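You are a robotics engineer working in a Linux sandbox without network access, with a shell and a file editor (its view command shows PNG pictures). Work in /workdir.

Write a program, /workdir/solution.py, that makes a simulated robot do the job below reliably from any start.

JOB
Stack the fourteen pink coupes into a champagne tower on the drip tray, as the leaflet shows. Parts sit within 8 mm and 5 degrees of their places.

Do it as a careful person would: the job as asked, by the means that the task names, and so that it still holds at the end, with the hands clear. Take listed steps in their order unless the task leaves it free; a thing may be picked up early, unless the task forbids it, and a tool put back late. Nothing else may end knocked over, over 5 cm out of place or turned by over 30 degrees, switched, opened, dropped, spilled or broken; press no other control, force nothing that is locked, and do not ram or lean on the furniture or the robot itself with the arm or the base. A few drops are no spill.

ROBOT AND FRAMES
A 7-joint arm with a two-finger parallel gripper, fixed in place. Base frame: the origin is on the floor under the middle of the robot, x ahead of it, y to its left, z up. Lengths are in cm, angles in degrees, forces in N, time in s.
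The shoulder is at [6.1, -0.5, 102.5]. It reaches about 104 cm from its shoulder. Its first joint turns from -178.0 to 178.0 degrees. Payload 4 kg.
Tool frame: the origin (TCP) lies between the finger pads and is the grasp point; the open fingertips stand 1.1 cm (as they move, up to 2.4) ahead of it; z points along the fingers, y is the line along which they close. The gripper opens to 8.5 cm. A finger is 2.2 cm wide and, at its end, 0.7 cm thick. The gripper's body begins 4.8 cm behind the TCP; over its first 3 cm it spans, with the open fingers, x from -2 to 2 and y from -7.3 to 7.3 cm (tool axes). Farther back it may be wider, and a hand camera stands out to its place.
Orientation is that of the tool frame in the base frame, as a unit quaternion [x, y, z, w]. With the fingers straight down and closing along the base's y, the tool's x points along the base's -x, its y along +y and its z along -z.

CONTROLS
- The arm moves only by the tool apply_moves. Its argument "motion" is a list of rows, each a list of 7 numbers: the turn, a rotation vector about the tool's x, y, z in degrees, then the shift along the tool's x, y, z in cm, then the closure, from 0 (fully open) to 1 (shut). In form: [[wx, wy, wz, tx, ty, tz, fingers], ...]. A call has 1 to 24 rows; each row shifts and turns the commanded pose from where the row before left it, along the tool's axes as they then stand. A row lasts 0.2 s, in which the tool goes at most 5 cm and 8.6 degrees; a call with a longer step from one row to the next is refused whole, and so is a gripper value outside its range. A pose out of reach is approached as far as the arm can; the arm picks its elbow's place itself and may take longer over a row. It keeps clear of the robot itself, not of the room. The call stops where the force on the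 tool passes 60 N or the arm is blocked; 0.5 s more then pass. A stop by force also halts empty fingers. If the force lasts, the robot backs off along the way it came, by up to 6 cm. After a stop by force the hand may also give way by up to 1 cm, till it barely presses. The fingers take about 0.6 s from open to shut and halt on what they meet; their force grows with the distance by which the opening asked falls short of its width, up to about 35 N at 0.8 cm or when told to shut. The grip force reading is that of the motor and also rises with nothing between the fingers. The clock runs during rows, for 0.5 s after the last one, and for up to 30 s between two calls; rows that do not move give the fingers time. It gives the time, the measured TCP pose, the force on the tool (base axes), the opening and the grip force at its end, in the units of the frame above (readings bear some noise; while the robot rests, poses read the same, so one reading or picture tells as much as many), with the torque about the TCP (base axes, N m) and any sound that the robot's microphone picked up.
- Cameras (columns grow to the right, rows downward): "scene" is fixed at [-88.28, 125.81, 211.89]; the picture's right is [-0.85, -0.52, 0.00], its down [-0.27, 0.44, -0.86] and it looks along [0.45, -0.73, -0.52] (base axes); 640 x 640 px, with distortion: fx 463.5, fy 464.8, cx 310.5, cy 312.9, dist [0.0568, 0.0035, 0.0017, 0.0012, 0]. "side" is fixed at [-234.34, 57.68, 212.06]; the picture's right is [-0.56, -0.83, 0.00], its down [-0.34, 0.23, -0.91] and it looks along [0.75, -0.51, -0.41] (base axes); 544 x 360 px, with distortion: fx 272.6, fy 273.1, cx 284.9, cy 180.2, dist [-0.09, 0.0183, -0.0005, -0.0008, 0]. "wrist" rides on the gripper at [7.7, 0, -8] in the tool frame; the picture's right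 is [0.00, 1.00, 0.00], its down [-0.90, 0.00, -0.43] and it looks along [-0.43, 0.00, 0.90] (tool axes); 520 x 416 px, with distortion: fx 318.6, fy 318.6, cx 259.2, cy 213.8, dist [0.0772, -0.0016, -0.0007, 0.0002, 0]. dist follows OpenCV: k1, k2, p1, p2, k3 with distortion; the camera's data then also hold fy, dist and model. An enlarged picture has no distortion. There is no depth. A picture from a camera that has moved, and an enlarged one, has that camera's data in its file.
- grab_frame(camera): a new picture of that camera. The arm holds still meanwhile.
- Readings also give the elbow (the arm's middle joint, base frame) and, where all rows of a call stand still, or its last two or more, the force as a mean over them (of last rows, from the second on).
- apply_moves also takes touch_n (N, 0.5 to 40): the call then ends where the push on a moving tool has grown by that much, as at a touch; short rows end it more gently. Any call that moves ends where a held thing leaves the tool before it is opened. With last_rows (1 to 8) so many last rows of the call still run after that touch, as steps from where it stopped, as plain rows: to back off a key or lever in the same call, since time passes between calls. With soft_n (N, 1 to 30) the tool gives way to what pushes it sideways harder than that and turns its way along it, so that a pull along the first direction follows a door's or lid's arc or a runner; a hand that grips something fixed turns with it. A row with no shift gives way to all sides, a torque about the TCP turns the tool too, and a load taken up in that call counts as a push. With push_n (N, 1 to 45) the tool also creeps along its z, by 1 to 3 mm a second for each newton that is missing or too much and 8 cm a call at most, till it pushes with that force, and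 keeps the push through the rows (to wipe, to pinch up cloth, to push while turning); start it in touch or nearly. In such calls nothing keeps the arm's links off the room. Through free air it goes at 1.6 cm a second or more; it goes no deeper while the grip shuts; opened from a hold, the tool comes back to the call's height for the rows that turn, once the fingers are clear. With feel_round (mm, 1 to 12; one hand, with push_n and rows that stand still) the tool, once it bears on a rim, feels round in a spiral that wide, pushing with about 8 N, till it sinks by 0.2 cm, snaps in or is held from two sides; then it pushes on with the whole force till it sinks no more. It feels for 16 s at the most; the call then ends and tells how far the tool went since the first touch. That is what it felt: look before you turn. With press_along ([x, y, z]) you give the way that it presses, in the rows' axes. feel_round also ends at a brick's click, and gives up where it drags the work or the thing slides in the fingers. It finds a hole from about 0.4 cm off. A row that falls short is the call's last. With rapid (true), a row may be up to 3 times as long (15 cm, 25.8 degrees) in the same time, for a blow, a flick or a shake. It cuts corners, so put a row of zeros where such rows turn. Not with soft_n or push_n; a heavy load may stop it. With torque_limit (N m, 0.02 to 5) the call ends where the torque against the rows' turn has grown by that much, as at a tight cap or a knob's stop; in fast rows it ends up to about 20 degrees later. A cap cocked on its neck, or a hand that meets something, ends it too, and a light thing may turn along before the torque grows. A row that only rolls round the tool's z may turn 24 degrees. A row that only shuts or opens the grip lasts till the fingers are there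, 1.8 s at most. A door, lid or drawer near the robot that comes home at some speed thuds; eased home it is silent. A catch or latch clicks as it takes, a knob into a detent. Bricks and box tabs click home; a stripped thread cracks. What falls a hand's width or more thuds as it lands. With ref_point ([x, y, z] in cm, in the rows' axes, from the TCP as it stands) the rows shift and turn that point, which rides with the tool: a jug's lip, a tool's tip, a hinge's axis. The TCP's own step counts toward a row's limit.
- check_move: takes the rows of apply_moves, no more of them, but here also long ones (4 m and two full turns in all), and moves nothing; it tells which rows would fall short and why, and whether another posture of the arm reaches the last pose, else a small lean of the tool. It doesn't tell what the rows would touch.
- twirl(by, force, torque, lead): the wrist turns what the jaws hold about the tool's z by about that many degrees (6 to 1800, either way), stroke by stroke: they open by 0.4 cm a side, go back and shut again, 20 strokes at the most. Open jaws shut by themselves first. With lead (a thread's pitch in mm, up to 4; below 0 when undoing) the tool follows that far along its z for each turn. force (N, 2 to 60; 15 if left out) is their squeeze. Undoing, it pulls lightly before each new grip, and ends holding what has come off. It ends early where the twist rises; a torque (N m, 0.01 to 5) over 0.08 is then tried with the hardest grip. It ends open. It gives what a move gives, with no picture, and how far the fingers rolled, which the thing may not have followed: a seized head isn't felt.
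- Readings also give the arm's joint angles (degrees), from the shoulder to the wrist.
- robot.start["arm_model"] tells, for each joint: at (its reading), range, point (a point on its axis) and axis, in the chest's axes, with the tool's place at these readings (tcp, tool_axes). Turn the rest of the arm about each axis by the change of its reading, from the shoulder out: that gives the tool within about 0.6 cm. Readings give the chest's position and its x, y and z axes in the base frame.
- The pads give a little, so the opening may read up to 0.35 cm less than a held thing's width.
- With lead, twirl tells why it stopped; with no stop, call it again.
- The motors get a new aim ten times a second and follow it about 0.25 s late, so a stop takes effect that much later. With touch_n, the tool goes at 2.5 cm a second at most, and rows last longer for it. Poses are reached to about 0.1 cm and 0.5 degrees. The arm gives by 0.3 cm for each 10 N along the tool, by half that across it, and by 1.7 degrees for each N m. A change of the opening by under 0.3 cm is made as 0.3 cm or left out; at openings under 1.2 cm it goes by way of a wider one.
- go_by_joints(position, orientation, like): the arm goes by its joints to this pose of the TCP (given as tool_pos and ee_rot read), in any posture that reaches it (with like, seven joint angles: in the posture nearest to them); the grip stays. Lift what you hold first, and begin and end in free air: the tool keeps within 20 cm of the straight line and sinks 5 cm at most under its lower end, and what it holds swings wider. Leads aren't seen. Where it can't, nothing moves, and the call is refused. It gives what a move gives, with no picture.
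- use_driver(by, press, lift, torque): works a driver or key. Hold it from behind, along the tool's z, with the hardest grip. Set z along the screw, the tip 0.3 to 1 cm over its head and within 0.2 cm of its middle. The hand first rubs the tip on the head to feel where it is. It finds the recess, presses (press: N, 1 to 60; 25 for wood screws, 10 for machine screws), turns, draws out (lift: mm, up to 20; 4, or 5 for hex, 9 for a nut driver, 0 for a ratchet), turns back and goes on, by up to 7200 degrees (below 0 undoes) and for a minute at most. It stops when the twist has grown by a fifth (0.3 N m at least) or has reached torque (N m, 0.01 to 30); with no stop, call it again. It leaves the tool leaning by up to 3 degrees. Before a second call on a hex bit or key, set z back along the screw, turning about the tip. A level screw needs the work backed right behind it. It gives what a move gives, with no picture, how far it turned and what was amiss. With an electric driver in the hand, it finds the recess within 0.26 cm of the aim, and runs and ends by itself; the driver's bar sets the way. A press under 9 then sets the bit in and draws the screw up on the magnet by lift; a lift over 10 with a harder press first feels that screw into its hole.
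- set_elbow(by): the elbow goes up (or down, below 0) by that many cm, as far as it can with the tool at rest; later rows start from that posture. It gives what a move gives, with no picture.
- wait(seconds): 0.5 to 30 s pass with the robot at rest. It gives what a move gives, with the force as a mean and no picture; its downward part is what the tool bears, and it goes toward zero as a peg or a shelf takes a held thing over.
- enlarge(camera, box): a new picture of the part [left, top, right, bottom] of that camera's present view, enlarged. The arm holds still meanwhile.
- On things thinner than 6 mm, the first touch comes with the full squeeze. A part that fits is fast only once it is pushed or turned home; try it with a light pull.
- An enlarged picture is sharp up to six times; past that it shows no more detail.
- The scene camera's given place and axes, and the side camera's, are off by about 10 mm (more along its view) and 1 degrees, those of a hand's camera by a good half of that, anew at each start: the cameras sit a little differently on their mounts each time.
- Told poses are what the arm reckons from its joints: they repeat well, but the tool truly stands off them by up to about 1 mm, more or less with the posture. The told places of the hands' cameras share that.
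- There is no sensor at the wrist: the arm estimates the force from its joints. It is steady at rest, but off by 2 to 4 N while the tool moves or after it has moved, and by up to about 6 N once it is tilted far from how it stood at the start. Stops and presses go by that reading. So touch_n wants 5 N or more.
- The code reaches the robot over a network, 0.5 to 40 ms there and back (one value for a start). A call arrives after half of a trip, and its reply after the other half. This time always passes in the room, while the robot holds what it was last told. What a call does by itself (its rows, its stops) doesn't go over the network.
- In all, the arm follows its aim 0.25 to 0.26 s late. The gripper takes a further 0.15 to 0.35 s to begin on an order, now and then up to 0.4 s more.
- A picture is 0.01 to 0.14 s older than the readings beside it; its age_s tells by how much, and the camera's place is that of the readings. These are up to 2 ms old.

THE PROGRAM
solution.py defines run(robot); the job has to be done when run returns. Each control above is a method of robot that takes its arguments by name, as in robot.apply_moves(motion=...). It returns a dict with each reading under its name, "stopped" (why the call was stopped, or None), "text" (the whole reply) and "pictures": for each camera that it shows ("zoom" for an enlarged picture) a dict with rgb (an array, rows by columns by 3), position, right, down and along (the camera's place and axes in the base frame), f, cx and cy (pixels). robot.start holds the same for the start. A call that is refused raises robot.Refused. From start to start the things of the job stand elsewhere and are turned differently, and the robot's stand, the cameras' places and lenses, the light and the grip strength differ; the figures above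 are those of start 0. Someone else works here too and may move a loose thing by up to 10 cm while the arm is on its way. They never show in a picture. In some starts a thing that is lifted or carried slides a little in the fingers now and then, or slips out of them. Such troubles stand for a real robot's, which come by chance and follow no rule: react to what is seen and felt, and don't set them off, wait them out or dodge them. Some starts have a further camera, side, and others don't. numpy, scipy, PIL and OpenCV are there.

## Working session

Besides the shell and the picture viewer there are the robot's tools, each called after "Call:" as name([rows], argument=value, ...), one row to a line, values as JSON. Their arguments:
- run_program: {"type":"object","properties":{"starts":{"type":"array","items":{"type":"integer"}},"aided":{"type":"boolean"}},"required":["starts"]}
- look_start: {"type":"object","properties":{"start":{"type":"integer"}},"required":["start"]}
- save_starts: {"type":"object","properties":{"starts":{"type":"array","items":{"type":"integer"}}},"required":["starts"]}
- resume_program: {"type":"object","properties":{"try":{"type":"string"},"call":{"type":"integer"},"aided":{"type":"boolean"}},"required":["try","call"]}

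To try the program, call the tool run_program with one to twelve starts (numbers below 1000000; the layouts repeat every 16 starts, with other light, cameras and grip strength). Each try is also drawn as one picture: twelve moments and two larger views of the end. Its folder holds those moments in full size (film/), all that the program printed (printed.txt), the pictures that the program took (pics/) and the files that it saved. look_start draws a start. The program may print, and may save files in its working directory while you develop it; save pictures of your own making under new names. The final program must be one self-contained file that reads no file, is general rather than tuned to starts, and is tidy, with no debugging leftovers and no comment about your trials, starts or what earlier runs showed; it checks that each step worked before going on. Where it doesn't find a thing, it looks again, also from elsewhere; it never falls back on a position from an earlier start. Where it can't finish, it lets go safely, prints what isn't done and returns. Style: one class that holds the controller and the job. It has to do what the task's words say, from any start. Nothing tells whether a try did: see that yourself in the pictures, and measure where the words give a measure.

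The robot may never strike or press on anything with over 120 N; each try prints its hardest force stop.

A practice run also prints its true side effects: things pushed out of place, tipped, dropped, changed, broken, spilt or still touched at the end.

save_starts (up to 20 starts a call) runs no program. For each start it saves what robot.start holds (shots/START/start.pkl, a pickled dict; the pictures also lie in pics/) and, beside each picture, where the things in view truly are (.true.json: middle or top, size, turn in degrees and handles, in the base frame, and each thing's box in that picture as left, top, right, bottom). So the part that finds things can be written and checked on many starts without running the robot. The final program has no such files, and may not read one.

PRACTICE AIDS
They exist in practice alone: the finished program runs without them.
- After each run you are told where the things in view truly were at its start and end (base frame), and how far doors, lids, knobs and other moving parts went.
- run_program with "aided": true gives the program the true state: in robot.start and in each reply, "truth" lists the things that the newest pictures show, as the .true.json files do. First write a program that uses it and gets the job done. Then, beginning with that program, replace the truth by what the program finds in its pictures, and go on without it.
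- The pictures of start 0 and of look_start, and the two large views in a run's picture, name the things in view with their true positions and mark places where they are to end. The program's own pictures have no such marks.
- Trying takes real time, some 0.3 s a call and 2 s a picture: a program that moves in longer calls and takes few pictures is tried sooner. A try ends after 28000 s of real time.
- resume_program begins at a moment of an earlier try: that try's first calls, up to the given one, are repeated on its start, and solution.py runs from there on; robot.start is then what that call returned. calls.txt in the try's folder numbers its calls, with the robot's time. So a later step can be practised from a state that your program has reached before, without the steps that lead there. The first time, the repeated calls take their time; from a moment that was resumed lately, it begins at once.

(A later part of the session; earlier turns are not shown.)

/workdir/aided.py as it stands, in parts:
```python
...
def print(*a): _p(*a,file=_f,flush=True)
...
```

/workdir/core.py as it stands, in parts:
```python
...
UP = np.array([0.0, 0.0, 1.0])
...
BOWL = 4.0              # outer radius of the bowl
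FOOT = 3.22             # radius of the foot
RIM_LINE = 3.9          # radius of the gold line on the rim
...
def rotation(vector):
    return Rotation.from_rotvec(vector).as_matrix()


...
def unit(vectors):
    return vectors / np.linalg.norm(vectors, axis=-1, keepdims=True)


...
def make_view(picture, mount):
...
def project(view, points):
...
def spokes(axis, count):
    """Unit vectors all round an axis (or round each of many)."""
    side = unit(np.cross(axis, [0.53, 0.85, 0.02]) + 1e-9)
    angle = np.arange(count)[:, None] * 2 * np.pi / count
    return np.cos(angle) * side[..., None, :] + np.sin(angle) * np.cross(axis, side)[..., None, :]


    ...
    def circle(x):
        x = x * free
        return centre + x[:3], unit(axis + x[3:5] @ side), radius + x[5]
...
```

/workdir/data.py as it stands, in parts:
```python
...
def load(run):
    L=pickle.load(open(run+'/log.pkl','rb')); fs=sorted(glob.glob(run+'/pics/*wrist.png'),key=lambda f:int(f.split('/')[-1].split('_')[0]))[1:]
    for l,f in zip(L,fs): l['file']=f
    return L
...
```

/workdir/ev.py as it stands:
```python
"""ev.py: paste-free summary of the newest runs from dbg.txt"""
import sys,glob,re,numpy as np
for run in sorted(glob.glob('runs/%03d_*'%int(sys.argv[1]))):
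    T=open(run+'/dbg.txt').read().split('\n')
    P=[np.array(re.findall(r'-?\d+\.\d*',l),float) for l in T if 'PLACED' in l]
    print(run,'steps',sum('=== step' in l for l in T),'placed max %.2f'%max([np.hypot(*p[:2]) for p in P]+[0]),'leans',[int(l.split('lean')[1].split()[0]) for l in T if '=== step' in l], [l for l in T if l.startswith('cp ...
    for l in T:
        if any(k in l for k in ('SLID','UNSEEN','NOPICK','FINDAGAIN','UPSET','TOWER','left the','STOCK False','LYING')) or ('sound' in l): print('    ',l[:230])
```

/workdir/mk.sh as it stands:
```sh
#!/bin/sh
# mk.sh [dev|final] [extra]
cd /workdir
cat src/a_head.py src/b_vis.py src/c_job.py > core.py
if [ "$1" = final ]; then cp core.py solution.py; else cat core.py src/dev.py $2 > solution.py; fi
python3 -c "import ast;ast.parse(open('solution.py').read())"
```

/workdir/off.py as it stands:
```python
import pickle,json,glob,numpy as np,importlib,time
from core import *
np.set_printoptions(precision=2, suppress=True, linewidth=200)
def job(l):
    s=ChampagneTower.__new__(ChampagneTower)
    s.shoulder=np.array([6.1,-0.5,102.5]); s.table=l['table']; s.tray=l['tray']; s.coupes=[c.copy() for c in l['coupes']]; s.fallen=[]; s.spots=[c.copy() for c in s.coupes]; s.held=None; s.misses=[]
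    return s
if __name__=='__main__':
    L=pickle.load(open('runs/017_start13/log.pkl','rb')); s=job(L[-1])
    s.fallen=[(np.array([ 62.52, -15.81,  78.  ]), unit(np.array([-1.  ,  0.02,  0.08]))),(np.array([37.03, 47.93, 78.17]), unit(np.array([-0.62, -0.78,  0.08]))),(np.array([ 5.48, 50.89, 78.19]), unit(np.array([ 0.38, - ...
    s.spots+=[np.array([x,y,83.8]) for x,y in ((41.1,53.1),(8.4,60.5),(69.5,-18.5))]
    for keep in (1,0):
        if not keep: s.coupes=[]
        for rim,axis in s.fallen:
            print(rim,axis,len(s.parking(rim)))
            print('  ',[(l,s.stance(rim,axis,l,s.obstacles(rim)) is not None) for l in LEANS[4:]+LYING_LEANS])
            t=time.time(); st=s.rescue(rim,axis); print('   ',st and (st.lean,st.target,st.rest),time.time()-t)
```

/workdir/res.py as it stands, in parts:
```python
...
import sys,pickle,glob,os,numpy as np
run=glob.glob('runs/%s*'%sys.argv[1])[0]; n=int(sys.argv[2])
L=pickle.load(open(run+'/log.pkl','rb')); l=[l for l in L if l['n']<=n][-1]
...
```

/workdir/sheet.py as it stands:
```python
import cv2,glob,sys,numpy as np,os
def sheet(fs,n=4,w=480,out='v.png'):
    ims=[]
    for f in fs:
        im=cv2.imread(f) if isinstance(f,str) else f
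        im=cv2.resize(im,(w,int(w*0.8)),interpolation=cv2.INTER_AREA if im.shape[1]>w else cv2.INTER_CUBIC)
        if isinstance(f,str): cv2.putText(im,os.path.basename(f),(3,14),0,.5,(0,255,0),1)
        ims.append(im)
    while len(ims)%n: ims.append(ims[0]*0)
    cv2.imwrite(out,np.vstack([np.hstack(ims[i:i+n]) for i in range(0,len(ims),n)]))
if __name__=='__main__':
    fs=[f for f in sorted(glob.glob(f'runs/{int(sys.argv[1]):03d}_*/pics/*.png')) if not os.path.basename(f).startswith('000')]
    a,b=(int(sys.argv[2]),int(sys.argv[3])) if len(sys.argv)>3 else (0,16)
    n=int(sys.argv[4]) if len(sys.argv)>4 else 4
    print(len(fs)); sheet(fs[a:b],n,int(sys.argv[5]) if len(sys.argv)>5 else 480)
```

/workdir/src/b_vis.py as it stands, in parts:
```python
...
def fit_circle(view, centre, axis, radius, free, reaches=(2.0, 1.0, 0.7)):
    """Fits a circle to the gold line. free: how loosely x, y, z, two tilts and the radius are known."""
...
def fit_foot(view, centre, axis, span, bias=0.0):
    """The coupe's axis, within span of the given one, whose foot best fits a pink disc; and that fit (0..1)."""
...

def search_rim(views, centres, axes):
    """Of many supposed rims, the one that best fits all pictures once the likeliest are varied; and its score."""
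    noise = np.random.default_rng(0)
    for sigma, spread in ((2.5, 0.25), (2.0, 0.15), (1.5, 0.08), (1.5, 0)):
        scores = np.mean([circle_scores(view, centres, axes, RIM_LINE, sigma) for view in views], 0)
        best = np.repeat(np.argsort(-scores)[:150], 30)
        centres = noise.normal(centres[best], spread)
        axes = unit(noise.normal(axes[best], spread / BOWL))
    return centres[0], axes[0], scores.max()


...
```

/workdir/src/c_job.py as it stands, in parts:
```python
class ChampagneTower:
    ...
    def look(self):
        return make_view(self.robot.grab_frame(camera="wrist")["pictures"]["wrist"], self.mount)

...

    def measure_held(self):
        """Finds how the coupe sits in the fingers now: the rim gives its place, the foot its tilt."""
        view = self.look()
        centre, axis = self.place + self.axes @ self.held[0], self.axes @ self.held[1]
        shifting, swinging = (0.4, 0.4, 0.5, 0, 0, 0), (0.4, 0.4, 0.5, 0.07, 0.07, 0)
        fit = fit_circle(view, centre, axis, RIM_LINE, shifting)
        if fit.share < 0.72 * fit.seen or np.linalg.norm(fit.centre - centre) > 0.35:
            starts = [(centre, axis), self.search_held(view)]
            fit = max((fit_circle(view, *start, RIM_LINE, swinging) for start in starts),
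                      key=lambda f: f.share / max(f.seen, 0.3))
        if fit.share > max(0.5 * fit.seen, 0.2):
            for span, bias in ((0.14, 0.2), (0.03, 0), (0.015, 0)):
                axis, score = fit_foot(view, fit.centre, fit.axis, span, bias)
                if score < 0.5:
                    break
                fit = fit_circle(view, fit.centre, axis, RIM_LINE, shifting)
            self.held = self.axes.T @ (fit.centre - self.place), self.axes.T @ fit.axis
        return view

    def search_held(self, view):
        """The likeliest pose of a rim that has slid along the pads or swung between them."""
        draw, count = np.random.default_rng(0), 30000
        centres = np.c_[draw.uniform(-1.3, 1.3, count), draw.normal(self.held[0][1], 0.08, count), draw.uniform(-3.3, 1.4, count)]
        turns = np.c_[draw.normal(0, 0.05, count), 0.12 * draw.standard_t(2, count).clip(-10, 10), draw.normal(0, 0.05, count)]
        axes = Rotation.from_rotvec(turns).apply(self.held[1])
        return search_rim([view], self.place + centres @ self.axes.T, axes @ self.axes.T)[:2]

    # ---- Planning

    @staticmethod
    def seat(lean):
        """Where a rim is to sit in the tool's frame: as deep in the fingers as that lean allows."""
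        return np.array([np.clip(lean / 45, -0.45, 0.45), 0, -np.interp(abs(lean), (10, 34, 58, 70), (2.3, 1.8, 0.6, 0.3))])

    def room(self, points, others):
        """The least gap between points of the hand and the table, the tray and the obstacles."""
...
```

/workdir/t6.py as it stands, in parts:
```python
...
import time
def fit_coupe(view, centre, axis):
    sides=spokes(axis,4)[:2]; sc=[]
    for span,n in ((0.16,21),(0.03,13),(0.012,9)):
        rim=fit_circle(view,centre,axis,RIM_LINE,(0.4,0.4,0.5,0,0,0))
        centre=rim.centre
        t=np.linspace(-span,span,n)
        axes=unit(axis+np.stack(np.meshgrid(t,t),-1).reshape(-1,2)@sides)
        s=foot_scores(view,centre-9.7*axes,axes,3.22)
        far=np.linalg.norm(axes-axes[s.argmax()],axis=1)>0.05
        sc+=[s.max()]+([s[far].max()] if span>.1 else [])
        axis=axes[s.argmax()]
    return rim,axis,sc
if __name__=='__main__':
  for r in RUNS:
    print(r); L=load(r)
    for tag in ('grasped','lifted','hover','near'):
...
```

```bash
cd /workdir && python3 ev.py 21 | cut -c1-210 | grep -v "TOWER" | head -70; sed -n '/=== step/,$p' runs/021_start35/dbg.txt | cut -c1-200 | head -60
```

```text
runs/021_start32 steps 14 placed max 0.22 leans [18, 18, 10, 10, 0, 0, 0, 0, 0, 0, 0, 0, 0, 0] ['cpu 22.211228174']
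runs/021_start33 steps 15 placed max 36.94 leans [26, 26, 26, 18, 10, 10, 10, 0, 0, 0, 0, 0, 0, 0, 0] ['cpu 27.628028076']
     LYING [-2.   68.   77.61] [(array([-1.31, 67.4 , 83.99]), array([0.03, 0.  , 1.  ]))] [(array([-1.46, 67.39, 79.1 ]), np.float64(1.7722634904904395))] []
runs/021_start34 steps 14 placed max 0.24 leans [18, 0, 0, 0, 0, 0, 0, 0, 0, 0, 0, 0, 0, 0] ['cpu 22.344116639']
runs/021_start35 steps 1 placed max 0.00 leans [26] ['cpu 18.783819118']
        HELD SLID [0.79 0.37 0.51] tilt [18.96  9.62] rim [45.52 33.2  86.54] share 0.52/0.69 foot 0.03
     UPSET a coupe would not stand in its place
runs/021_start36 steps 15 placed max 0.18 leans [18, 10, 10, 0, 0, 0, 0, 0, 0, 0, 0, 0, 0, 0, 0] ['cpu 25.600850543']
           #120 apply t 222.2 [31.78, 54.77, 89.66] q [61 48 -7 62  6 70 -4] F [0.8, 0.8, -0.3] w 6.51 0.1 stopped in row 8: the held thing left the tool; the commande 
     UPSET a coupe slipped out of the fingers
        HELD SLID [-0.06  0.   -0.52] tilt [1.35 0.13] rim [38.42 31.35 98.73] share 0.55/0.55 foot 0.70
runs/021_start37 steps 14 placed max 0.20 leans [26, 18, 18, 10, 10, 0, 0, 0, 0, 0, 0, 0, 0, 0] ['cpu 23.232925243']
runs/021_start38 steps 15 placed max 0.20 leans [34, 18, 10, 0, 0, 0, 0, 0, 0, 0, 0, 0, 0, 0, 0] ['cpu 23.476772008']
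     FINDAGAIN [62.18 28.79 83.94]
     NOPICK [62.85 20.55 83.94]
runs/021_start39 steps 14 placed max 0.30 leans [18, 18, 0, 0, 0, 0, 0, 0, 0, 0, 0, 0, 0, 0] ['cpu 22.737566937']
runs/021_start40 steps 14 placed max 0.21 leans [18, 10, 10, 0, 0, 0, 0, 0, 0, 0, 0, 0, 0, 0] ['cpu 22.997530613']
runs/021_start41 steps 2 placed max 0.09 leans [26, 18] ['cpu 18.151604783']
        HELD SLID [0.95 0.3  0.61] tilt [41.49  4.95] rim [80.5   7.1  97.77] share 0.65/0.78 foot 0.18
     UPSET a coupe would not stand in its place
runs/021_start42 steps 16 placed max 0.21 leans [26, 26, 18, 10, 10, 10, 0, 10, 0, 0, 0, 0, 0, 0, 0, 0] ['cpu 24.812239295']
     FINDAGAIN [ 79.96 -17.23  83.84]
     NOPICK [ 73.23 -18.3   83.84]
        HELD SLID [-0.16  0.01 -0.48] tilt [-0.32  0.11] rim [50.03 18.22 84.57] share 0.46/0.47 foot 0.98
           #268 apply t 463.6 [29.93, 39.88, 87.91] q [ 51  32 -12  97   8  52  -7] F [-1.0, 0.9, -1.8] w 6.53 0.1 stopped in row 7: the held thing left the tool; the commande 
     UPSET a coupe slipped out of the fingers
runs/021_start43 steps 14 placed max 0.22 leans [26, 26, 10, 0, 0, 0, 0, 0, 0, 0, 0, 0, 0, 0] ['cpu 22.277186724']
=== step [84.48 -9.45 83.85] -> [44.62 32.67 84.35] slot 0 lean 26 axis [0. 0. 1.] [0. 0. 1.] roll 0.00 turns [0, 0]
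      #31 apply t 72.7 [84.86, -9.56, 94.77] q [ -1  56  19  42 -19  58   8] F [-2.2, 0.5, 0.9] w 8.51 0.0  
      #33 apply t 73.8 [84.93, -9.5, 86.84] q [ -1  59  17  49 -20  48  10] F [-1.4, 0.3, -0.6] w 8.51 0.1  
      #35 apply t 74.8 [84.85, -9.56, 85.98] q [ -1  60  17  50 -20  46  10] F [-2.2, 0.8, -0.3] w 8.51 0.1  
      #36 apply t 77.7 [84.91, -9.57, 81.86] q [ -1  62  16  52 -20  42  11] F [-2.4, 1.1, 2.8] w 8.51 0.0  
      #37 apply t 78.8 [84.89, -9.6, 81.92] q [ -1  62  16  52 -21  42  11] F [-2.4, 0.6, 2.8] w 7.68 40.8  
      #38 apply t 82.3 [84.91, -9.68, 96.14] q [ -2  56  18  39 -18  61   7] F [-1.2, 1.1, -0.8] w 7.68 40.1  
   HELD [ 0.16  0.21 -0.11] tilt [0.05 0.03] rim [84.56 -9.8  98.23] share 0.45/0.61 foot 0.98
      #40 apply t 87.6 [53.76, 26.57, 96.06] q [ 37  21  11 104  -9  30   8] F [-2.6, -0.6, -0.6] w 7.68 40.7  
      #41 apply t 89.7 [44.87, 33.07, 96.07] q [ 46  17   8 110  -5  27   4] F [-1.0, 0.8, -1.6] w 7.68 40.6  
   HELD [ 0.37  0.24 -0.28] tilt [12.37 12.55] rim [44.81 32.78 98.41] share 0.45/0.61 foot 0.14
      #43 apply t 92.4 [45.3, 33.54, 96.06] q [ 28  16 -13 127 -13  -6  14] F [-2.3, 1.5, -1.6] w 7.68 39.9  
      #44 apply t 97.7 [45.38, 33.57, 84.65] q [ 26  35 -17 133 -10 -32  14] F [-1.5, 0.6, -1.8] w 7.68 40.6  
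      #45 apply t 99.3 [45.32, 33.54, 83.2] q [ 26  38 -17 134 -10 -35  14] F [-2.9, 3.0, 1.6] w 7.68 41.5  
      #46 apply t 100.5 [45.31, 33.53, 83.2] q [ 26  38 -17 134 -10 -35  14] F [-2.1, 3.0, 1.2] w 7.68 40.6 stopped in row 4: the force on the tool changed by as much a 
   HELD [ 0.43  0.35 -0.36] tilt [ 3.11 -3.57] rim [44.83 32.64 85.44] share 0.42/0.59 foot 0.11
      #48 apply t 102.5 [45.35, 33.55, 84.67] q [ 26  35 -17 133 -10 -32  14] F [-1.8, 1.6, -2.1] w 7.68 40.5  
   HELD SLID [0.79 0.37 0.51] tilt [18.96  9.62] rim [45.52 33.2  86.54] share 0.52/0.69 foot 0.03
      #50 apply t 105.4 [45.09, 33.29, 84.63] q [ 14  64 -38 145  -9 -89  36] F [-2.0, 1.8, -2.4] w 7.68 41.1  
      #51 apply t 107.1 [45.09, 33.37, 83.51] q [ 15  66 -36 144  -8 -91  36] F [-2.8, 2.1, -1.8] w 7.68 40.9  
      #52 apply t 108.9 [45.08, 33.34, 82.99] q [ 15  67 -36 144  -7 -92  36] F [-2.1, 1.4, 0.8] w 7.68 40.6 stopped in row 6: the force on the tool changed by as much a 
   HELD [0.82 0.37 0.51] tilt [-0.08 -0.16] rim [44.65 32.69 84.74] share 0.50/0.68 foot 0.04
      #54 apply t 110.6 [45.03, 33.37, 84.52] q [ 15  64 -37 145  -9 -89  36] F [-2.8, 1.0, -2.0] w 7.68 40.7  
   HELD [0.83 0.4  0.55] tilt [-0.06 -0.06] rim [44.65 32.72 86.27] share 0.50/0.68 foot 0.10
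      #56 apply t 111.5 [45.03, 33.37, 84.48] q [ 15  64 -37 145  -9 -89  36] F [-3.0, 1.2, -2.3] w 7.68 40.9  
      #57 apply t 113.3 [45.03, 33.32, 83.44] q [ 15  65 -36 144  -8 -90  36] F [-1.3, 0.6, -1.8] w 7.68 40.6  
      #58 apply t 115.1 [45.01, 33.33, 83.0] q [ 15  67 -36 144  -7 -91  36] F [-2.3, 0.8, -0.3] w 7.68 40.9 stopped in row 7: the force on the tool changed by as much a 
   HELD [0.83 0.34 0.53] tilt [0.29 0.04] rim [44.59 32.72 84.76] share 0.50/0.68 foot 0.05
      #60 apply t 116.9 [44.99, 33.3, 84.49] q [ 14  64 -39 145  -9 -89  37] F [-1.3, 1.4, -1.6] w 7.68 41.4  
   HELD [0.86 0.37 0.51] tilt [0.33 0.09] rim [44.58 32.67 86.29] share 0.50/0.68 foot 0.22
      #62 apply t 117.8 [45.12, 33.33, 84.5] q [ 13  65 -40 145  -9 -90  39] F [-1.3, 2.9, -2.1] w 7.68 40.3  
      #63 apply t 119.5 [45.03, 33.33, 83.42] q [ 14  68 -38 145  -8 -92  38] F [-2.5, 1.5, -2.3] w 7.68 40.7  
      #64 apply t 121.1 [45.05, 33.29, 82.98] q [ 14  68 -38 144  -7 -92  38] F [-3.2, 2.2, 0.2] w 7.68 40.6 stopped in row 5: the force on the tool changed by as much a 
   HELD [0.84 0.36 0.53] tilt [-0.17 -0.2 ] rim [44.63 32.66 84.74] share 0.50/0.68 foot 0.15
      #66 apply t 122.8 [45.04, 33.32, 84.46] q [ 13  66 -40 145  -9 -90  39] F [-1.6, 2.7, -2.4] w 7.68 40.9  
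   HELD [0.86 0.4  0.51] tilt [-0.02 -0.15] rim [44.64 32.66 86.25] share 0.50/0.68 foot 0.04
      #68 apply t 123.8 [45.04, 33.33, 84.43] q [ 13  65 -40 145 -10 -90  39] F [-2.3, 2.4, -2.5] w 7.68 40.9  
      #69 apply t 125.5 [44.97, 33.29, 83.45] q [ 13  67 -39 145  -8 -91  39] F [-2.2, 0.7, -1.9] w 7.68 41.1  
      #70 apply t 127.3 [44.99, 33.26, 83.0] q [ 13  68 -38 144  -7 -91  38] F [-1.7, 1.1, 0.3] w 7.68 41.1 stopped in row 6: the force on the tool changed by as much a 
   HELD [0.83 0.36 0.53] tilt [0.35 0.06] rim [44.58 32.63 84.76] share 0.50/0.69 foot -0.02
      #72 apply t 129.0 [45.02, 33.32, 84.55] q [ 13  65 -40 145 -10 -89  38] F [-1.3, 2.2, -2.5] w 7.68 41.0  
   HELD [0.81 0.38 0.52] tilt [0.35 0.06] rim [44.61 32.67 86.3 ] share 0.50/0.68 foot 0.08
UPSET a coupe would not stand in its place
CLEAR
      #74 apply t 135.0 [68.13, 4.97, 96.56] q [-40  80 -93 124 -35 -82  94] F [-3.0, -0.6, -1.9] w 7.68 40.7  
      #75 apply t 138.5 [85.11, -9.46, 96.56] q [-41  82 -90  89 -36 -61 108] F [-3.2, 1.8, -0.1] w 7.68 40.4  
   HELD [0.85 0.33 0.62] tilt [-0.04  0.06] rim [84.45 -9.54 98.3 ] share 0.52/0.69 foot -0.01
      #77 apply t 139.5 [84.96, -9.4, 96.48] q [-41  82 -90  90 -36 -62 108] F [-2.2, 1.5, -0.6] w 7.68 40.2  
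      #78 apply t 144.8 [85.06, -9.4, 85.04] q [-41  94 -84  90 -22 -60 102] F [-2.9, 1.6, -0.1] w 7.68 40.9  
      #79 apply t 146.5 [85.11, -9.35, 83.05] q [-41  96 -84  90 -20 -59 102] F [-2.2, 1.3, -1.6] w 7.68 40.5  
      #80 apply t 148.5 [85.07, -9.39, 82.44] q [-41  96 -83  90 -18 -58 101] F [-2.1, 1.3, 0.3] w 7.68 40.5 stopped in row 8: the force on the tool changed by as much a 
   HELD [0.87 0.32 0.6 ] tilt [-0.34  0.13] rim [84.4  -9.46 84.2 ] share 0.51/0.69 foot 0.05
      #82 apply t 150.3 [85.06, -9.39, 83.95] q [-41  94 -83  90 -20 -59 101] F [-1.7, 1.9, -1.6] w 7.68 41.0  
   HELD [0.86 0.32 0.62] tilt [-0.18  0.12] rim [84.41 -9.46 85.7 ] share 0.51/0.69 foot 0.04
      #84 apply t 151.2 [85.11, -9.48, 83.9] q [-41  94 -83  90 -20 -59 101] F [-2.3, 2.4, -1.3] w 7.68 40.6  
      #85 apply t 152.3 [85.06, -9.37, 82.98] q [-41  96 -83  90 -20 -59 101] F [-2.7, 0.7, -1.0] w 7.68 41.1  
      #86 apply t 154.2 [85.12, -9.39, 82.46] q [-41  96 -83  89 -19 -59 100] F [-2.4, 1.5, 1.9] w 7.68 41.2 stopped in row 7: the force on the tool changed by as much a 
   HELD [0.88 0.33 0.6 ] tilt [ 0.03 -0.36] rim [84.46 -9.48 84.23] share 0.50/0.69 foot 0.04
      #88 apply t 156.0 [85.11, -9.43, 83.95] q [-41  94 -83  90 -21 -58 100] F [-3.6, 1.7, -1.5] w 7.64 40.9  
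   HELD [0.87 0.3  0.63] tilt [ 0.06 -0.11] rim [84.48 -9.49 85.7 ] share 0.50/0.69 foot 0.03
```

```bash
cd /workdir && grep CALIB runs/021_start35/dbg.txt runs/021_start41/dbg.txt; sed -n '/=== step/,$p' runs/021_start41/dbg.txt | cut -c1-200 | sed -n '18,75p'
```

```text
runs/021_start35/dbg.txt:CALIB [ 0.43 -0.04 -0.48] [0.08 0.01 0.29] table 74.05 [44.52 20.79 44.51]
runs/021_start35/dbg.txt:CALIB [ 0.42 -0.03 -0.48] [0.08 0.01 0.29] table 74.05 [44.52 20.79 44.51]
runs/021_start41/dbg.txt:CALIB [-0.04  0.77 -0.7 ] [-0.01  0.79  0.55] table 74.04 [39.77 31.2  42.14]
runs/021_start41/dbg.txt:CALIB [-0.05  0.76 -0.7 ] [-0.02  0.8   0.55] table 74.04 [39.77 31.2  42.14]
      #48 apply t 102.0 [40.53, 43.7, 87.0] q [ 45  31  -8 108  12  15 -11] F [-1.2, -0.9, 0.5] w 8.53 0.1  
      #49 apply t 103.7 [40.5, 43.67, 94.94] q [ 42  24 -12 102   9  28  -8] F [-0.3, -0.7, -0.6] w 8.53 0.2  
   PLACED 0 [ 0.08 -0.04  0.  ]
=== step [79.42  7.26 83.84] -> [46.   36.84 84.34] slot 1 lean 18 axis [0. 0. 1.] [0. 0. 1.] roll 0.00 turns [0, 60]
      #51 apply t 108.9 [79.45, 7.13, 94.89] q [ 6 52  0 46  0 64  0] F [-0.3, -0.9, 1.2] w 8.53 0.1  
      #53 apply t 110.7 [79.52, 7.07, 86.83] q [ 6 55  0 54  0 53  0] F [-0.3, -0.6, 2.3] w 8.53 0.0  
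      #55 apply t 111.6 [79.55, 7.24, 86.01] q [ 6 56  0 54  0 52  0] F [-1.5, -0.3, 1.6] w 8.53 0.0  
      #56 apply t 114.5 [79.6, 7.17, 81.75] q [ 5 58  0 56  0 47  0] F [0.5, -0.1, 3.0] w 8.53 0.1  
      #57 apply t 115.6 [79.62, 7.14, 81.79] q [ 6 58  0 56  0 47  0] F [0.2, -1.4, 2.9] w 7.88 38.8  
      #58 apply t 119.1 [79.62, 7.21, 96.01] q [ 6 52  0 44  0 67  0] F [-0.5, -0.8, -0.4] w 7.88 38.3  
   HELD SLID [0.95 0.3  0.61] tilt [41.49  4.95] rim [80.5   7.1  97.77] share 0.65/0.78 foot 0.18
      #60 apply t 122.1 [79.99, 7.53, 96.21] q [  4  41  -2 102   0 -27   1] F [-2.9, -2.2, 0.3] w 7.88 38.4  
   HELD [1.1  0.32 0.72] tilt [0.08 0.19] rim [79.48  7.24 98.13] share 0.64/0.78 foot 0.08
      #62 apply t 123.1 [79.93, 7.49, 96.29] q [  4  40  -2 102   0 -27   1] F [-2.1, -2.0, 0.0] w 7.88 38.5  
      #63 apply t 128.4 [79.86, 7.48, 84.8] q [  4  54  -2 103   1 -42   1] F [-2.9, -1.4, 1.0] w 7.88 38.7  
      #64 apply t 129.7 [79.98, 7.53, 84.48] q [  4  55  -2 103   1 -42   1] F [-3.5, -2.0, 1.7] w 7.88 38.6 stopped in row 4: the force on the tool changed by as much a 
   HELD [1.08 0.34 0.69] tilt [0.33 0.17] rim [79.46  7.21 86.4 ] share 0.61/0.78 foot 0.08
      #66 apply t 131.4 [79.8, 7.5, 85.96] q [  4  53  -2 103   1 -41   0] F [-2.4, -2.5, -1.8] w 7.88 37.9  
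   HELD [1.06 0.35 0.71] tilt [-0.06 -0.17] rim [79.28  7.16 87.85] share 0.62/0.78 foot 0.10
      #68 apply t 132.4 [79.8, 7.5, 85.94] q [  4  53  -2 103   1 -41   0] F [-2.4, -2.4, -1.9] w 7.88 38.3  
      #69 apply t 134.3 [79.94, 7.56, 84.52] q [  4  55  -2 103   1 -42   0] F [-3.5, -2.1, 1.3] w 7.88 38.4 stopped in row 7: the force on the tool changed by as much a 
   HELD [1.09 0.31 0.73] tilt [ 0.09 -0.16] rim [79.44  7.27 86.43] share 0.61/0.78 foot 0.05
      #71 apply t 136.0 [79.88, 7.59, 86.03] q [  4  53  -2 103   1 -41   0] F [-3.0, -1.7, -0.5] w 7.88 38.1  
   HELD [1.1  0.36 0.71] tilt [-0.06 -0.17] rim [79.37  7.24 87.95] share 0.62/0.78 foot 0.14
      #73 apply t 137.0 [79.88, 7.59, 86.0] q [  4  53  -2 103   1 -41   0] F [-3.1, -1.7, -0.5] w 7.88 38.7  
      #74 apply t 138.9 [79.89, 7.5, 84.48] q [  4  55  -2 103   1 -42   1] F [-2.5, -2.5, 1.1] w 7.88 38.3 stopped in row 7: the force on the tool changed by as much a 
   HELD [1.09 0.31 0.73] tilt [0.17 0.13] rim [79.4   7.21 86.4 ] share 0.61/0.78 foot 0.06
      #76 apply t 140.7 [79.79, 7.55, 85.95] q [  4  53  -2 103   1 -41   1] F [-1.3, -1.2, -2.4] w 7.88 38.3  
   HELD [1.1  0.34 0.71] tilt [-0.17  0.05] rim [79.28  7.23 87.88] share 0.62/0.78 foot 0.14
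      #78 apply t 141.7 [79.91, 7.61, 85.97] q [  4  53  -2 103   1 -41   1] F [-1.5, -1.4, -1.9] w 7.88 38.4  
      #79 apply t 143.5 [79.93, 7.59, 84.45] q [  4  55  -2 103   1 -42   0] F [-1.6, -2.3, 2.2] w 7.88 38.4 stopped in row 7: the force on the tool changed by as much a 
   HELD [1.09 0.33 0.72] tilt [ 0.09 -0.1 ] rim [79.43  7.28 86.37] share 0.62/0.78 foot 0.14
      #81 apply t 145.3 [79.88, 7.61, 85.89] q [  4  53  -2 103   1 -41   0] F [-3.1, -1.8, -1.0] w 7.88 38.6  
   HELD [1.12 0.35 0.71] tilt [-0.17 -0.11] rim [79.38  7.27 87.83] share 0.62/0.78 foot 0.08
      #83 apply t 146.2 [79.81, 7.53, 85.92] q [  4  53  -2 103   1 -41   0] F [-2.5, -1.1, -0.9] w 7.88 37.7  
      #84 apply t 148.3 [79.94, 7.56, 84.37] q [  4  55  -2 103   1 -42   0] F [-3.2, -3.2, 0.7] w 7.88 38.9 stopped in row 8: the force on the tool changed by as much a 
   HELD [1.11 0.33 0.72] tilt [ 0.35 -0.18] rim [79.45  7.24 86.31] share 0.61/0.78 foot 0.13
      #86 apply t 150.0 [79.91, 7.56, 85.85] q [  4  53  -2 103   1 -42   1] F [-2.6, -2.1, -0.7] w 7.88 39.2  
   HELD [1.08 0.34 0.68] tilt [-0.33  0.04] rim [79.35  7.24 87.78] share 0.61/0.78 foot 0.09
UPSET a coupe would not stand in its place
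CLEAR
      #88 apply t 152.0 [79.77, 7.56, 96.3] q [  3  40  -3 103   1 -28   0] F [-3.6, -2.2, -0.1] w 7.88 38.0  
   HELD [1.09 0.39 0.74] tilt [-0.33  0.04] rim [79.28  7.19 98.2 ] share 0.65/0.78 foot 0.11
      #90 apply t 152.9 [79.77, 7.57, 96.26] q [  4  41  -3 103   1 -28   0] F [-3.7, -2.3, -0.1] w 7.88 38.1  
      #91 apply t 158.2 [79.77, 7.57, 84.76] q [  4  55  -2 103   1 -43   0] F [-2.6, -3.1, 2.5] w 7.88 38.5  
      #92 apply t 159.6 [79.94, 7.59, 84.35] q [  4  55  -2 103   1 -42   0] F [-1.6, -1.1, 1.9] w 7.88 38.5 stopped in row 4: the force on the tool changed by as much a 
   HELD [1.1  0.36 0.73] tilt [0.24 0.07] rim [79.46  7.25 86.27] share 0.64/0.78 foot 0.11
      #94 apply t 161.4 [79.81, 7.6, 85.8] q [  4  53  -2 103   1 -41   1] F [-2.4, -2.2, -1.0] w 7.88 38.3  
   HELD [1.14 0.33 0.71] tilt [0.08 0.16] rim [79.32  7.29 87.77] share 0.61/0.78 foot 0.12
      #96 apply t 162.3 [79.72, 7.56, 85.74] q [  4  53  -2 104   0 -42   1] F [-2.5, -1.6, -0.4] w 7.88 38.4  
      #97 apply t 164.4 [79.93, 7.53, 84.35] q [  4  55  -2 103   0 -42   0] F [-2.6, -1.9, 0.4] w 7.88 38.2 stopped in row 8: the force on the tool changed by as much a 
   HELD [1.09 0.35 0.73] tilt [0.18 0.01] rim [79.44  7.2  86.26] share 0.66/0.78 foot 0.09
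      #99 apply t 166.1 [79.8, 7.53, 85.84] q [  4  53  -2 103   0 -41   1] F [-3.1, -2.6, -1.8] w 7.88 38.3  
   HELD [1.1  0.32 0.73] tilt [-0.07  0.  ] rim [79.3   7.24 87.76] share 0.62/0.78 foot 0.07
      #101 apply t 167.1 [79.8, 7.52, 85.8] q [  4  53  -2 103   1 -41   0] F [-3.0, -3.0, -1.6] w 7.88 38.5  
      #102 apply t 169.1 [79.89, 7.57, 84.26] q [  4  55  -2 103   1 -42   0] F [-2.3, -2.9, -1.8] w 7.88 38.8 stopped in row 8: the force on the tool changed by as much a 
   HELD [1.11 0.34 0.74] tilt [ 0.34 -0.02] rim [79.43  7.25 86.19] share 0.65/0.78 foot 0.07
      #104 apply t 170.9 [79.78, 7.53, 85.73] q [  4  53  -2 104   1 -42   1] F [-2.3, -2.2, -1.2] w 7.88 38.5  
```

```bash
cd /workdir && cat > show.py <<'E'
import sys
from off import *
from sheet import sheet
def load(run):
    run=glob.glob('runs/%s*'%run)[0]
    L=pickle.load(open(run+'/log.pkl','rb')); fs=sorted(glob.glob(run+'/pics/*wrist.png'),key=lambda f:int(f.split('/')[-1].split('_')[0]))
    for l,f in zip(L,fs[len(fs)-len(L):]): l['file']=f
    return L
def view_of(l):
    d=dict(l['cam']); d['rgb']=cv2.imread(l['file'])[:,:,::-1].copy(); return make_view(d,l['mount'])
def draw(l,poses):
    v=view_of(l); im=cv2.resize(cv2.imread(l['file']),None,fx=2,fy=2,interpolation=cv2.INTER_CUBIC)
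    for (c,a),col in poses:
        for pts in (c+RIM_LINE*spokes(a,48),c-9.7*a+FOOT*spokes(a,48)):
            for p in project(v,pts): cv2.circle(im,tuple(int(x) for x in 2*p+.5),2,col,-1)
    cv2.putText(im,str(l['n']),(5,30),0,1,(0,255,0),2); return im
W=lambda l,h:(l['p']+l['R']@h[0],l['R']@h[1])
if __name__=='__main__':
    ims=[]
    for spec in sys.argv[1:]:
        run,ns=spec.split(':'); L=load(run)
        for n in ns.split(','):
            i=[k for k,l in enumerate(L) if l['n']==int(n)][0]; l=L[i]
            ims.append(draw(l,[(W(l,h),c) for h,c in ((l['held'],(0,255,0)),(L[i+1]['held'],(255,0,0))) if h is not None]))
    sheet(ims,3,640)
E
python3 show.py 021_start35:39,42,47,49 021_start41:59,61
```

```text
(no output)
```

View /workdir/v.png

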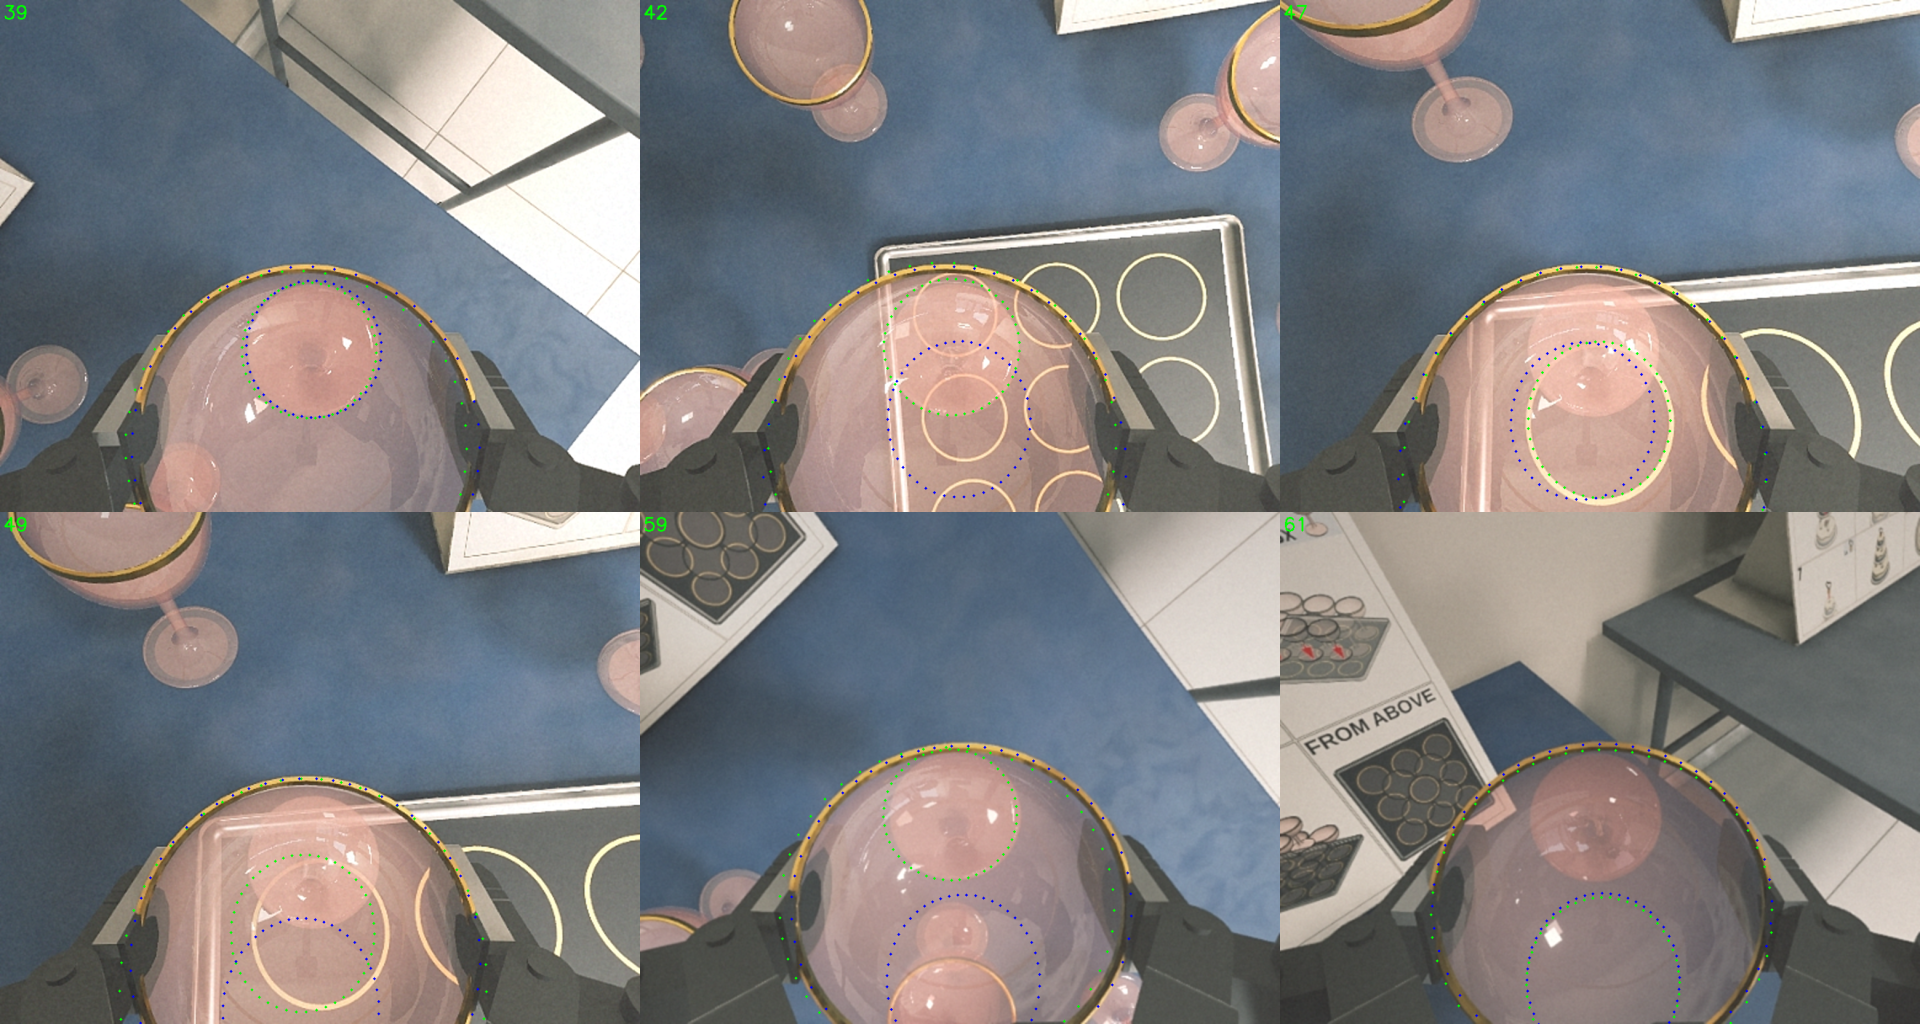

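```bash
cd /workdir && python3 - <<'E'
p='src/b_vis.py'; s=open(p).read()
def rep(a,b):
    global s
    assert s.count(a)==1,(s.count(a),a)
    s=s.replace(a,b)
rep('''def search_rim(views, centres, axes):
    """Of many supposed rims, the one that best fits all pictures once the likeliest are varied; and its score."""
''','''def fit_coupe(view, centre, axis):
    """Fits a coupe that is about there. The rim gives its place; only a clearly seen foot changes its tilt."""
    shifting = (0.4, 0.4, 0.5, 0, 0, 0)
    fit = fit_circle(view, centre, axis, RIM_LINE, shifting)
    for span, bias in ((0.14, 0.2), (0.03, 0), (0.015, 0)):
        axis, foot = fit_foot(view, fit.centre, fit.axis, span, bias)
        if foot < 0.5:
            break
        fit = fit_circle(view, fit.centre, axis, RIM_LINE, shifting)
    return SimpleNamespace(centre=fit.centre, axis=fit.axis, rim=fit.share / max(fit.seen, 0.4), foot=foot)


def search_rim(views, centres, axes, swinging=True):
    """Of many supposed rims, the one that best fits all pictures once the likeliest are varied; and its score."""
''')
rep("axes = unit(noise.normal(axes[best], spread / BOWL))","axes = unit(noise.normal(axes[best], swinging * spread / BOWL))")
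open(p,'w').write(s)
p='src/c_job.py'; s=open(p).read()
a=s.index('    def measure_held'); b=s.index('    # ---- Planning')
s=s[:a]+'''    def measure_held(self):
        """Finds how the coupe sits in the fingers now. It may have slid along the pads or swung between them."""
        view = self.look()
        centre, axis = self.place + self.axes @ self.held[0], self.axes @ self.held[1]
        fit = fit_coupe(view, centre, axis)
        if fit.rim < 0.72 or fit.foot < 0.5 or np.linalg.norm(fit.centre - centre) > 0.35:
            pads = np.mgrid[-1.5:1.5:0.1, 0:1, -3.3:1.6:0.1].reshape(3, -1).T + self.held[0] * [0, 1, 0]
            slid = search_rim([view], self.place + pads @ self.axes.T, np.tile(axis, (len(pads), 1)), False)[0]
            rival = fit_coupe(view, slid, axis)
            if rival.rim + rival.foot > fit.rim + fit.foot + 0.1:
                fit = rival
        if fit.foot < 0.5:
            swung = [fit_coupe(view, fit.centre, rotation(angle * self.axes[:, 1]) @ axis) for angle in np.linspace(-1, 1, 11)]
            fit = max((f for f in swung if f.foot > 0.7 and f.rim > 0.6), key=lambda f: f.rim + f.foot, default=fit)
        if fit.rim > 0.5:
            self.held = self.axes.T @ (fit.centre - self.place), self.axes.T @ fit.axis
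        return view

'''+s[b:]
open(p,'w').write(s)
E
./mk.sh dev
cat > t12.py <<'E'
"""replays the in-hand estimator over every carry of the saved runs"""
from show import *
import multiprocessing as mp, os
def est(l,held):
    s=job(l); s.place=l['p']; s.axes=l['R']; s.held=held; v=view_of(l); s.look=lambda:v
    s.measure_held(); c,a=W(l,s.held); f=fit_circle(v,c,a,RIM_LINE,(0,)*6,(.7,))
    return s.held,f.share/max(f.seen,.4),fit_foot(v,c,a,.005)[1]
ang=lambda a,b:np.degrees(np.arccos(np.clip(a@b,-1,1)))
def one(run):
    L=load(run); out=[]; held=None
    for i,l in enumerate(L):
        if l['held'] is None or 'measure_held' not in l['tag']: held=None; continue
        if held is None: held=l['held']
        new,rim,foot=est(l,held)
        out.append(dict(run=run,n=l['n'],i=i,prior=held,new=new,rim=rim,foot=foot,d=np.linalg.norm(new[0]-held[0]),a=ang(new[1],held[1]),lean=ang(new[1],-UP),unseen=new is held)); held=new
    return out
if __name__=='__main__':
    runs=[os.path.basename(r) for r in sorted(glob.glob('runs/01[589]_*')+glob.glob('runs/02[0-9]_*')) if os.path.exists(r+'/log.pkl')]
    R=sum(mp.Pool().map(one,runs,1),[]); pickle.dump(R,open('held.pkl','wb'))
    print(len(R),'rim',np.percentile([r['rim'] for r in R],[0,1,5,50]),'foot',np.percentile([r['foot'] for r in R],[0,1,5,20,50]),'d',np.percentile([r['d'] for r in R],[50,90,99]),'a',np.percentile([r['a'] for r in R],[50,90,99]))
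    for r in R:
        if r['d']>.42 or r['a']>2.2 or r['unseen'] or r['foot']<.2: print(r['run'],r['n'],'lean %.0f d %.2f a %.1f rim %.2f foot %.2f'%(r['lean'],r['d'],r['a'],r['rim'],r['foot']),r['new'][0]-r['prior'][0],'UNSEEN'*r['unseen'])
E
export OMP_NUM_THREADS=1 OPENBLAS_NUM_THREADS=1; time timeout 570 python3 t12.py
```

```text
1255 rim [0.07 0.69 0.71 0.9 ] foot [-0.31  0.27  0.57  0.7   0.83] d [0.08 0.18 0.42] a [0.32 0.82 1.53]
015_start16 223 lean 1 d 1.62 a 1.6 rim 0.65 foot 0.64 [-0.14 -0.01  1.61] 
015_start16 282 lean 0 d 0.72 a 0.5 rim 0.84 foot 0.80 [-0.03  0.01 -0.72] 
015_start18 60 lean 0 d 0.43 a 0.2 rim 0.98 foot 0.84 [-0.07  0.06  0.42] 
015_start18 108 lean 0 d 0.05 a 0.0 rim 1.00 foot -0.05 [-0.01 -0.01 -0.04] 
015_start18 167 lean 1 d 1.58 a 1.0 rim 0.73 foot 0.90 [-0.    0.12  1.57] 
015_start18 323 lean 1 d 0.45 a 0.7 rim 0.95 foot 0.87 [-0.04 -0.01  0.45] 
015_start23 108 lean 0 d 0.02 a 0.0 rim 0.88 foot 0.18 [-0.    0.02 -0.  ] 
015_start23 121 lean 1 d 1.69 a 0.6 rim 0.73 foot 0.89 [ 0.03 -0.15  1.68] 
015_start23 144 lean 4 d 0.47 a 3.8 rim 0.86 foot 0.89 [ 0.23  0.02 -0.41] 
015_start23 190 lean 0 d 0.12 a 0.0 rim 0.86 foot 0.01 [ 0.04  0.   -0.11] 
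015_start26 81 lean 18 d 0.55 a 1.5 rim 0.77 foot 0.92 [-0.12  0.    0.54] 
015_start26 320 lean 3 d 0.40 a 2.7 rim 0.78 foot 0.87 [ 0.02 -0.01  0.4 ] 
015_start27 167 lean 0 d 0.10 a 0.0 rim 0.86 foot 0.12 [-0.03 -0.04  0.09] 
015_start30 176 lean 0 d 0.06 a 0.0 rim 0.97 foot 0.07 [-0.04 -0.03  0.02] 
018_start13 134 lean 83 d 0.44 a 2.7 rim 0.71 foot 0.62 [-0.18  0.15  0.37] 
018_start13 154 lean 83 d 0.67 a 1.5 rim 0.64 foot 0.46 [-0.31  0.14  0.57] 
020_start13 127 lean 67 d 0.45 a 1.4 rim 0.98 foot 0.72 [-0.17  0.08  0.41] 
020_start13 129 lean 65 d 0.27 a 2.3 rim 1.00 foot 0.67 [ 0.14  0.15 -0.18] 
020_start13 292 lean 85 d 0.00 a 0.0 rim 0.07 foot 0.22 [0. 0. 0.] UNSEEN
021_start34 106 lean 0 d 0.05 a 0.0 rim 0.97 foot -0.01 [ 0.02 -0.01 -0.04] 
021_start35 147 lean 29 d 0.16 a 2.9 rim 0.71 foot 0.97 [ 0.07 -0.01 -0.14] 
021_start35 237 lean 32 d 0.23 a 4.7 rim 0.76 foot 0.98 [ 0.14  0.02 -0.18] 
021_start35 246 lean 34 d 0.02 a 2.5 rim 0.79 foot 0.99 [ 0.02 -0.    0.01] 
021_start36 163 lean 1 d 0.61 a 1.1 rim 1.00 foot 0.70 [ 0.01  0.1  -0.61] 
021_start39 110 lean 1 d 0.05 a 0.0 rim 1.00 foot -0.31 [ 0.02 -0.02 -0.04] 
021_start39 182 lean 0 d 0.03 a 0.0 rim 1.00 foot -0.22 [0.02 0.02 0.02] 
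021_start42 155 lean 0 d 0.56 a 0.2 rim 0.98 foot 0.98 [-0.07  0.   -0.56] 
real	1m12.424s
user	2m6.989s
sys	0m7.437s
```

```bash
cd /workdir && python3 show.py 021_start39:110,182 015_start18:108 015_start23:144 020_start13:292 021_start36:163
cat > t13.py <<'E'
from t12 import *
R=pickle.load(open('held.pkl','rb')); rng=np.random.default_rng(0)
G=[r for r in R if r['lean']<45]; G=[G[i] for i in sorted(rng.choice(len(G),360,replace=False))]
cache={}
def trial(k):
    r=G[k]; rng=np.random.default_rng(k)
    if r['run'] not in cache: cache[r['run']]=load(r['run'])
    l=cache[r['run']][r['i']]; c,a=r['new']; kind=k%3
    sw=np.radians([0,rng.uniform(-12,12),rng.uniform(-45,45)][kind])
    sh=[np.array([rng.uniform(-.8,.8),0,rng.uniform(-2.5,1.5)]),np.array([rng.uniform(-.6,.6),0,rng.uniform(-2,1)]),np.zeros(3)][kind]
    Rr=rotation(np.array([0,sw,0])); pivot=np.array([0,0,c[2]+1]); prior=(pivot+Rr@(c-pivot)+sh,Rr@a)
    new,rim,foot=est(l,prior)
    return kind,np.linalg.norm(new[0]-c),ang(new[1],a),r['foot'],np.degrees(sw),sh,r['run'],r['n'],rim,foot
if __name__=='__main__':
    T=mp.Pool().map(trial,range(len(G)),20)
    for kind in range(3):
        S=[t for t in T if t[0]==kind]; bad=[t for t in S if t[1]>.4 or t[2]>3]
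        print('kind',kind,len(S),'bad',len(bad))
        for t in bad[:14]: print('   d %.2f a %.1f truefoot %.2f swing %.0f'%t[1:5],*t[5:8],'rim %.2f foot %.2f'%t[8:])
E
export OMP_NUM_THREADS=1 OPENBLAS_NUM_THREADS=1; time timeout 570 python3 t13.py
```

```text
kind 0 120 bad 0
kind 1 120 bad 11
   d 0.31 a 10.6 truefoot 0.65 swing 11 [ 0.13  0.   -0.87] 015_start16 107 rim 0.68 foot -0.06
   d 0.33 a 8.1 truefoot 0.67 swing -8 [-0.6   0.   -1.42] 015_start17 243 rim 0.52 foot 0.01
   d 1.74 a 10.1 truefoot 0.84 swing 10 [-0.5   0.   -1.62] 015_start26 302 rim 0.00 foot 0.37
   d 0.91 a 11.9 truefoot 0.64 swing 12 [-0.11  0.    0.82] 015_start26 342 rim 0.00 foot -0.13
   d 0.41 a 9.2 truefoot 0.62 swing -9 [-0.51  0.   -0.51] 015_start28 315 rim 0.67 foot 0.02
   d 0.73 a 10.3 truefoot 0.70 swing 10 [ 0.04  0.   -1.89] 015_start29 210 rim 0.58 foot 0.05
   d 1.26 a 11.4 truefoot 0.71 swing 11 [ 0.12  0.   -1.29] 015_start30 236 rim 0.04 foot -0.08
   d 2.02 a 9.2 truefoot 0.31 swing 9 [-0.47  0.   -1.96] 021_start33 202 rim 0.00 foot 0.57
   d 0.48 a 9.7 truefoot 0.64 swing -10 [-0.04  0.    0.48] 021_start34 232 rim 0.12 foot 0.09
   d 0.80 a 8.6 truefoot 0.43 swing 9 [-0.19  0.    0.72] 021_start34 311 rim 0.00 foot 0.02
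   d 0.63 a 8.2 truefoot 0.66 swing 8 [ 0.47  0.   -0.57] 021_start39 130 rim 0.61 foot -0.07
kind 2 120 bad 47
   d 0.48 a 27.7 truefoot 0.82 swing 28 [0. 0. 0.] 015_start16 127 rim 0.07 foot 0.02
   d 0.75 a 43.8 truefoot 0.81 swing 44 [0. 0. 0.] 015_start16 147 rim 0.02 foot 0.18
   d 1.80 a 23.9 truefoot 0.72 swing -24 [0. 0. 0.] 015_start17 248 rim 0.51 foot 0.09
   d 1.40 a 22.5 truefoot 0.79 swing -23 [0. 0. 0.] 015_start18 283 rim 0.63 foot -0.04
   d 0.42 a 24.1 truefoot 0.44 swing 24 [0. 0. 0.] 015_start18 329 rim 0.10 foot -0.07
   d 0.40 a 22.8 truefoot 0.82 swing 23 [0. 0. 0.] 015_start22 188 rim 0.06 foot -0.04
   d 0.52 a 30.0 truefoot 0.60 swing 30 [0. 0. 0.] 015_start22 235 rim 0.04 foot 0.15
   d 0.57 a 29.3 truefoot 0.92 swing 29 [0. 0. 0.] 015_start24 45 rim 0.07 foot -0.05
   d 0.39 a 22.3 truefoot 0.87 swing 22 [0. 0. 0.] 015_start24 142 rim 0.07 foot -0.14
   d 0.54 a 31.3 truefoot 0.70 swing 31 [0. 0. 0.] 015_start24 226 rim 0.01 foot 0.08
   d 0.74 a 43.3 truefoot 0.73 swing -43 [0. 0. 0.] 015_start26 307 rim 0.24 foot -0.05
   d 1.32 a 41.0 truefoot 0.95 swing -41 [0. 0. 0.] 015_start27 62 rim 0.91 foot 0.01
   d 2.28 a 38.2 truefoot 0.61 swing -38 [0. 0. 0.] 015_start27 223 rim 0.67 foot 0.04
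   d 0.64 a 37.2 truefoot 0.70 swing 37 [0. 0. 0.] 015_start27 250 rim 0.00 foot 0.31
real	0m50.413s
user	1m31.225s
sys	0m7.861s
```

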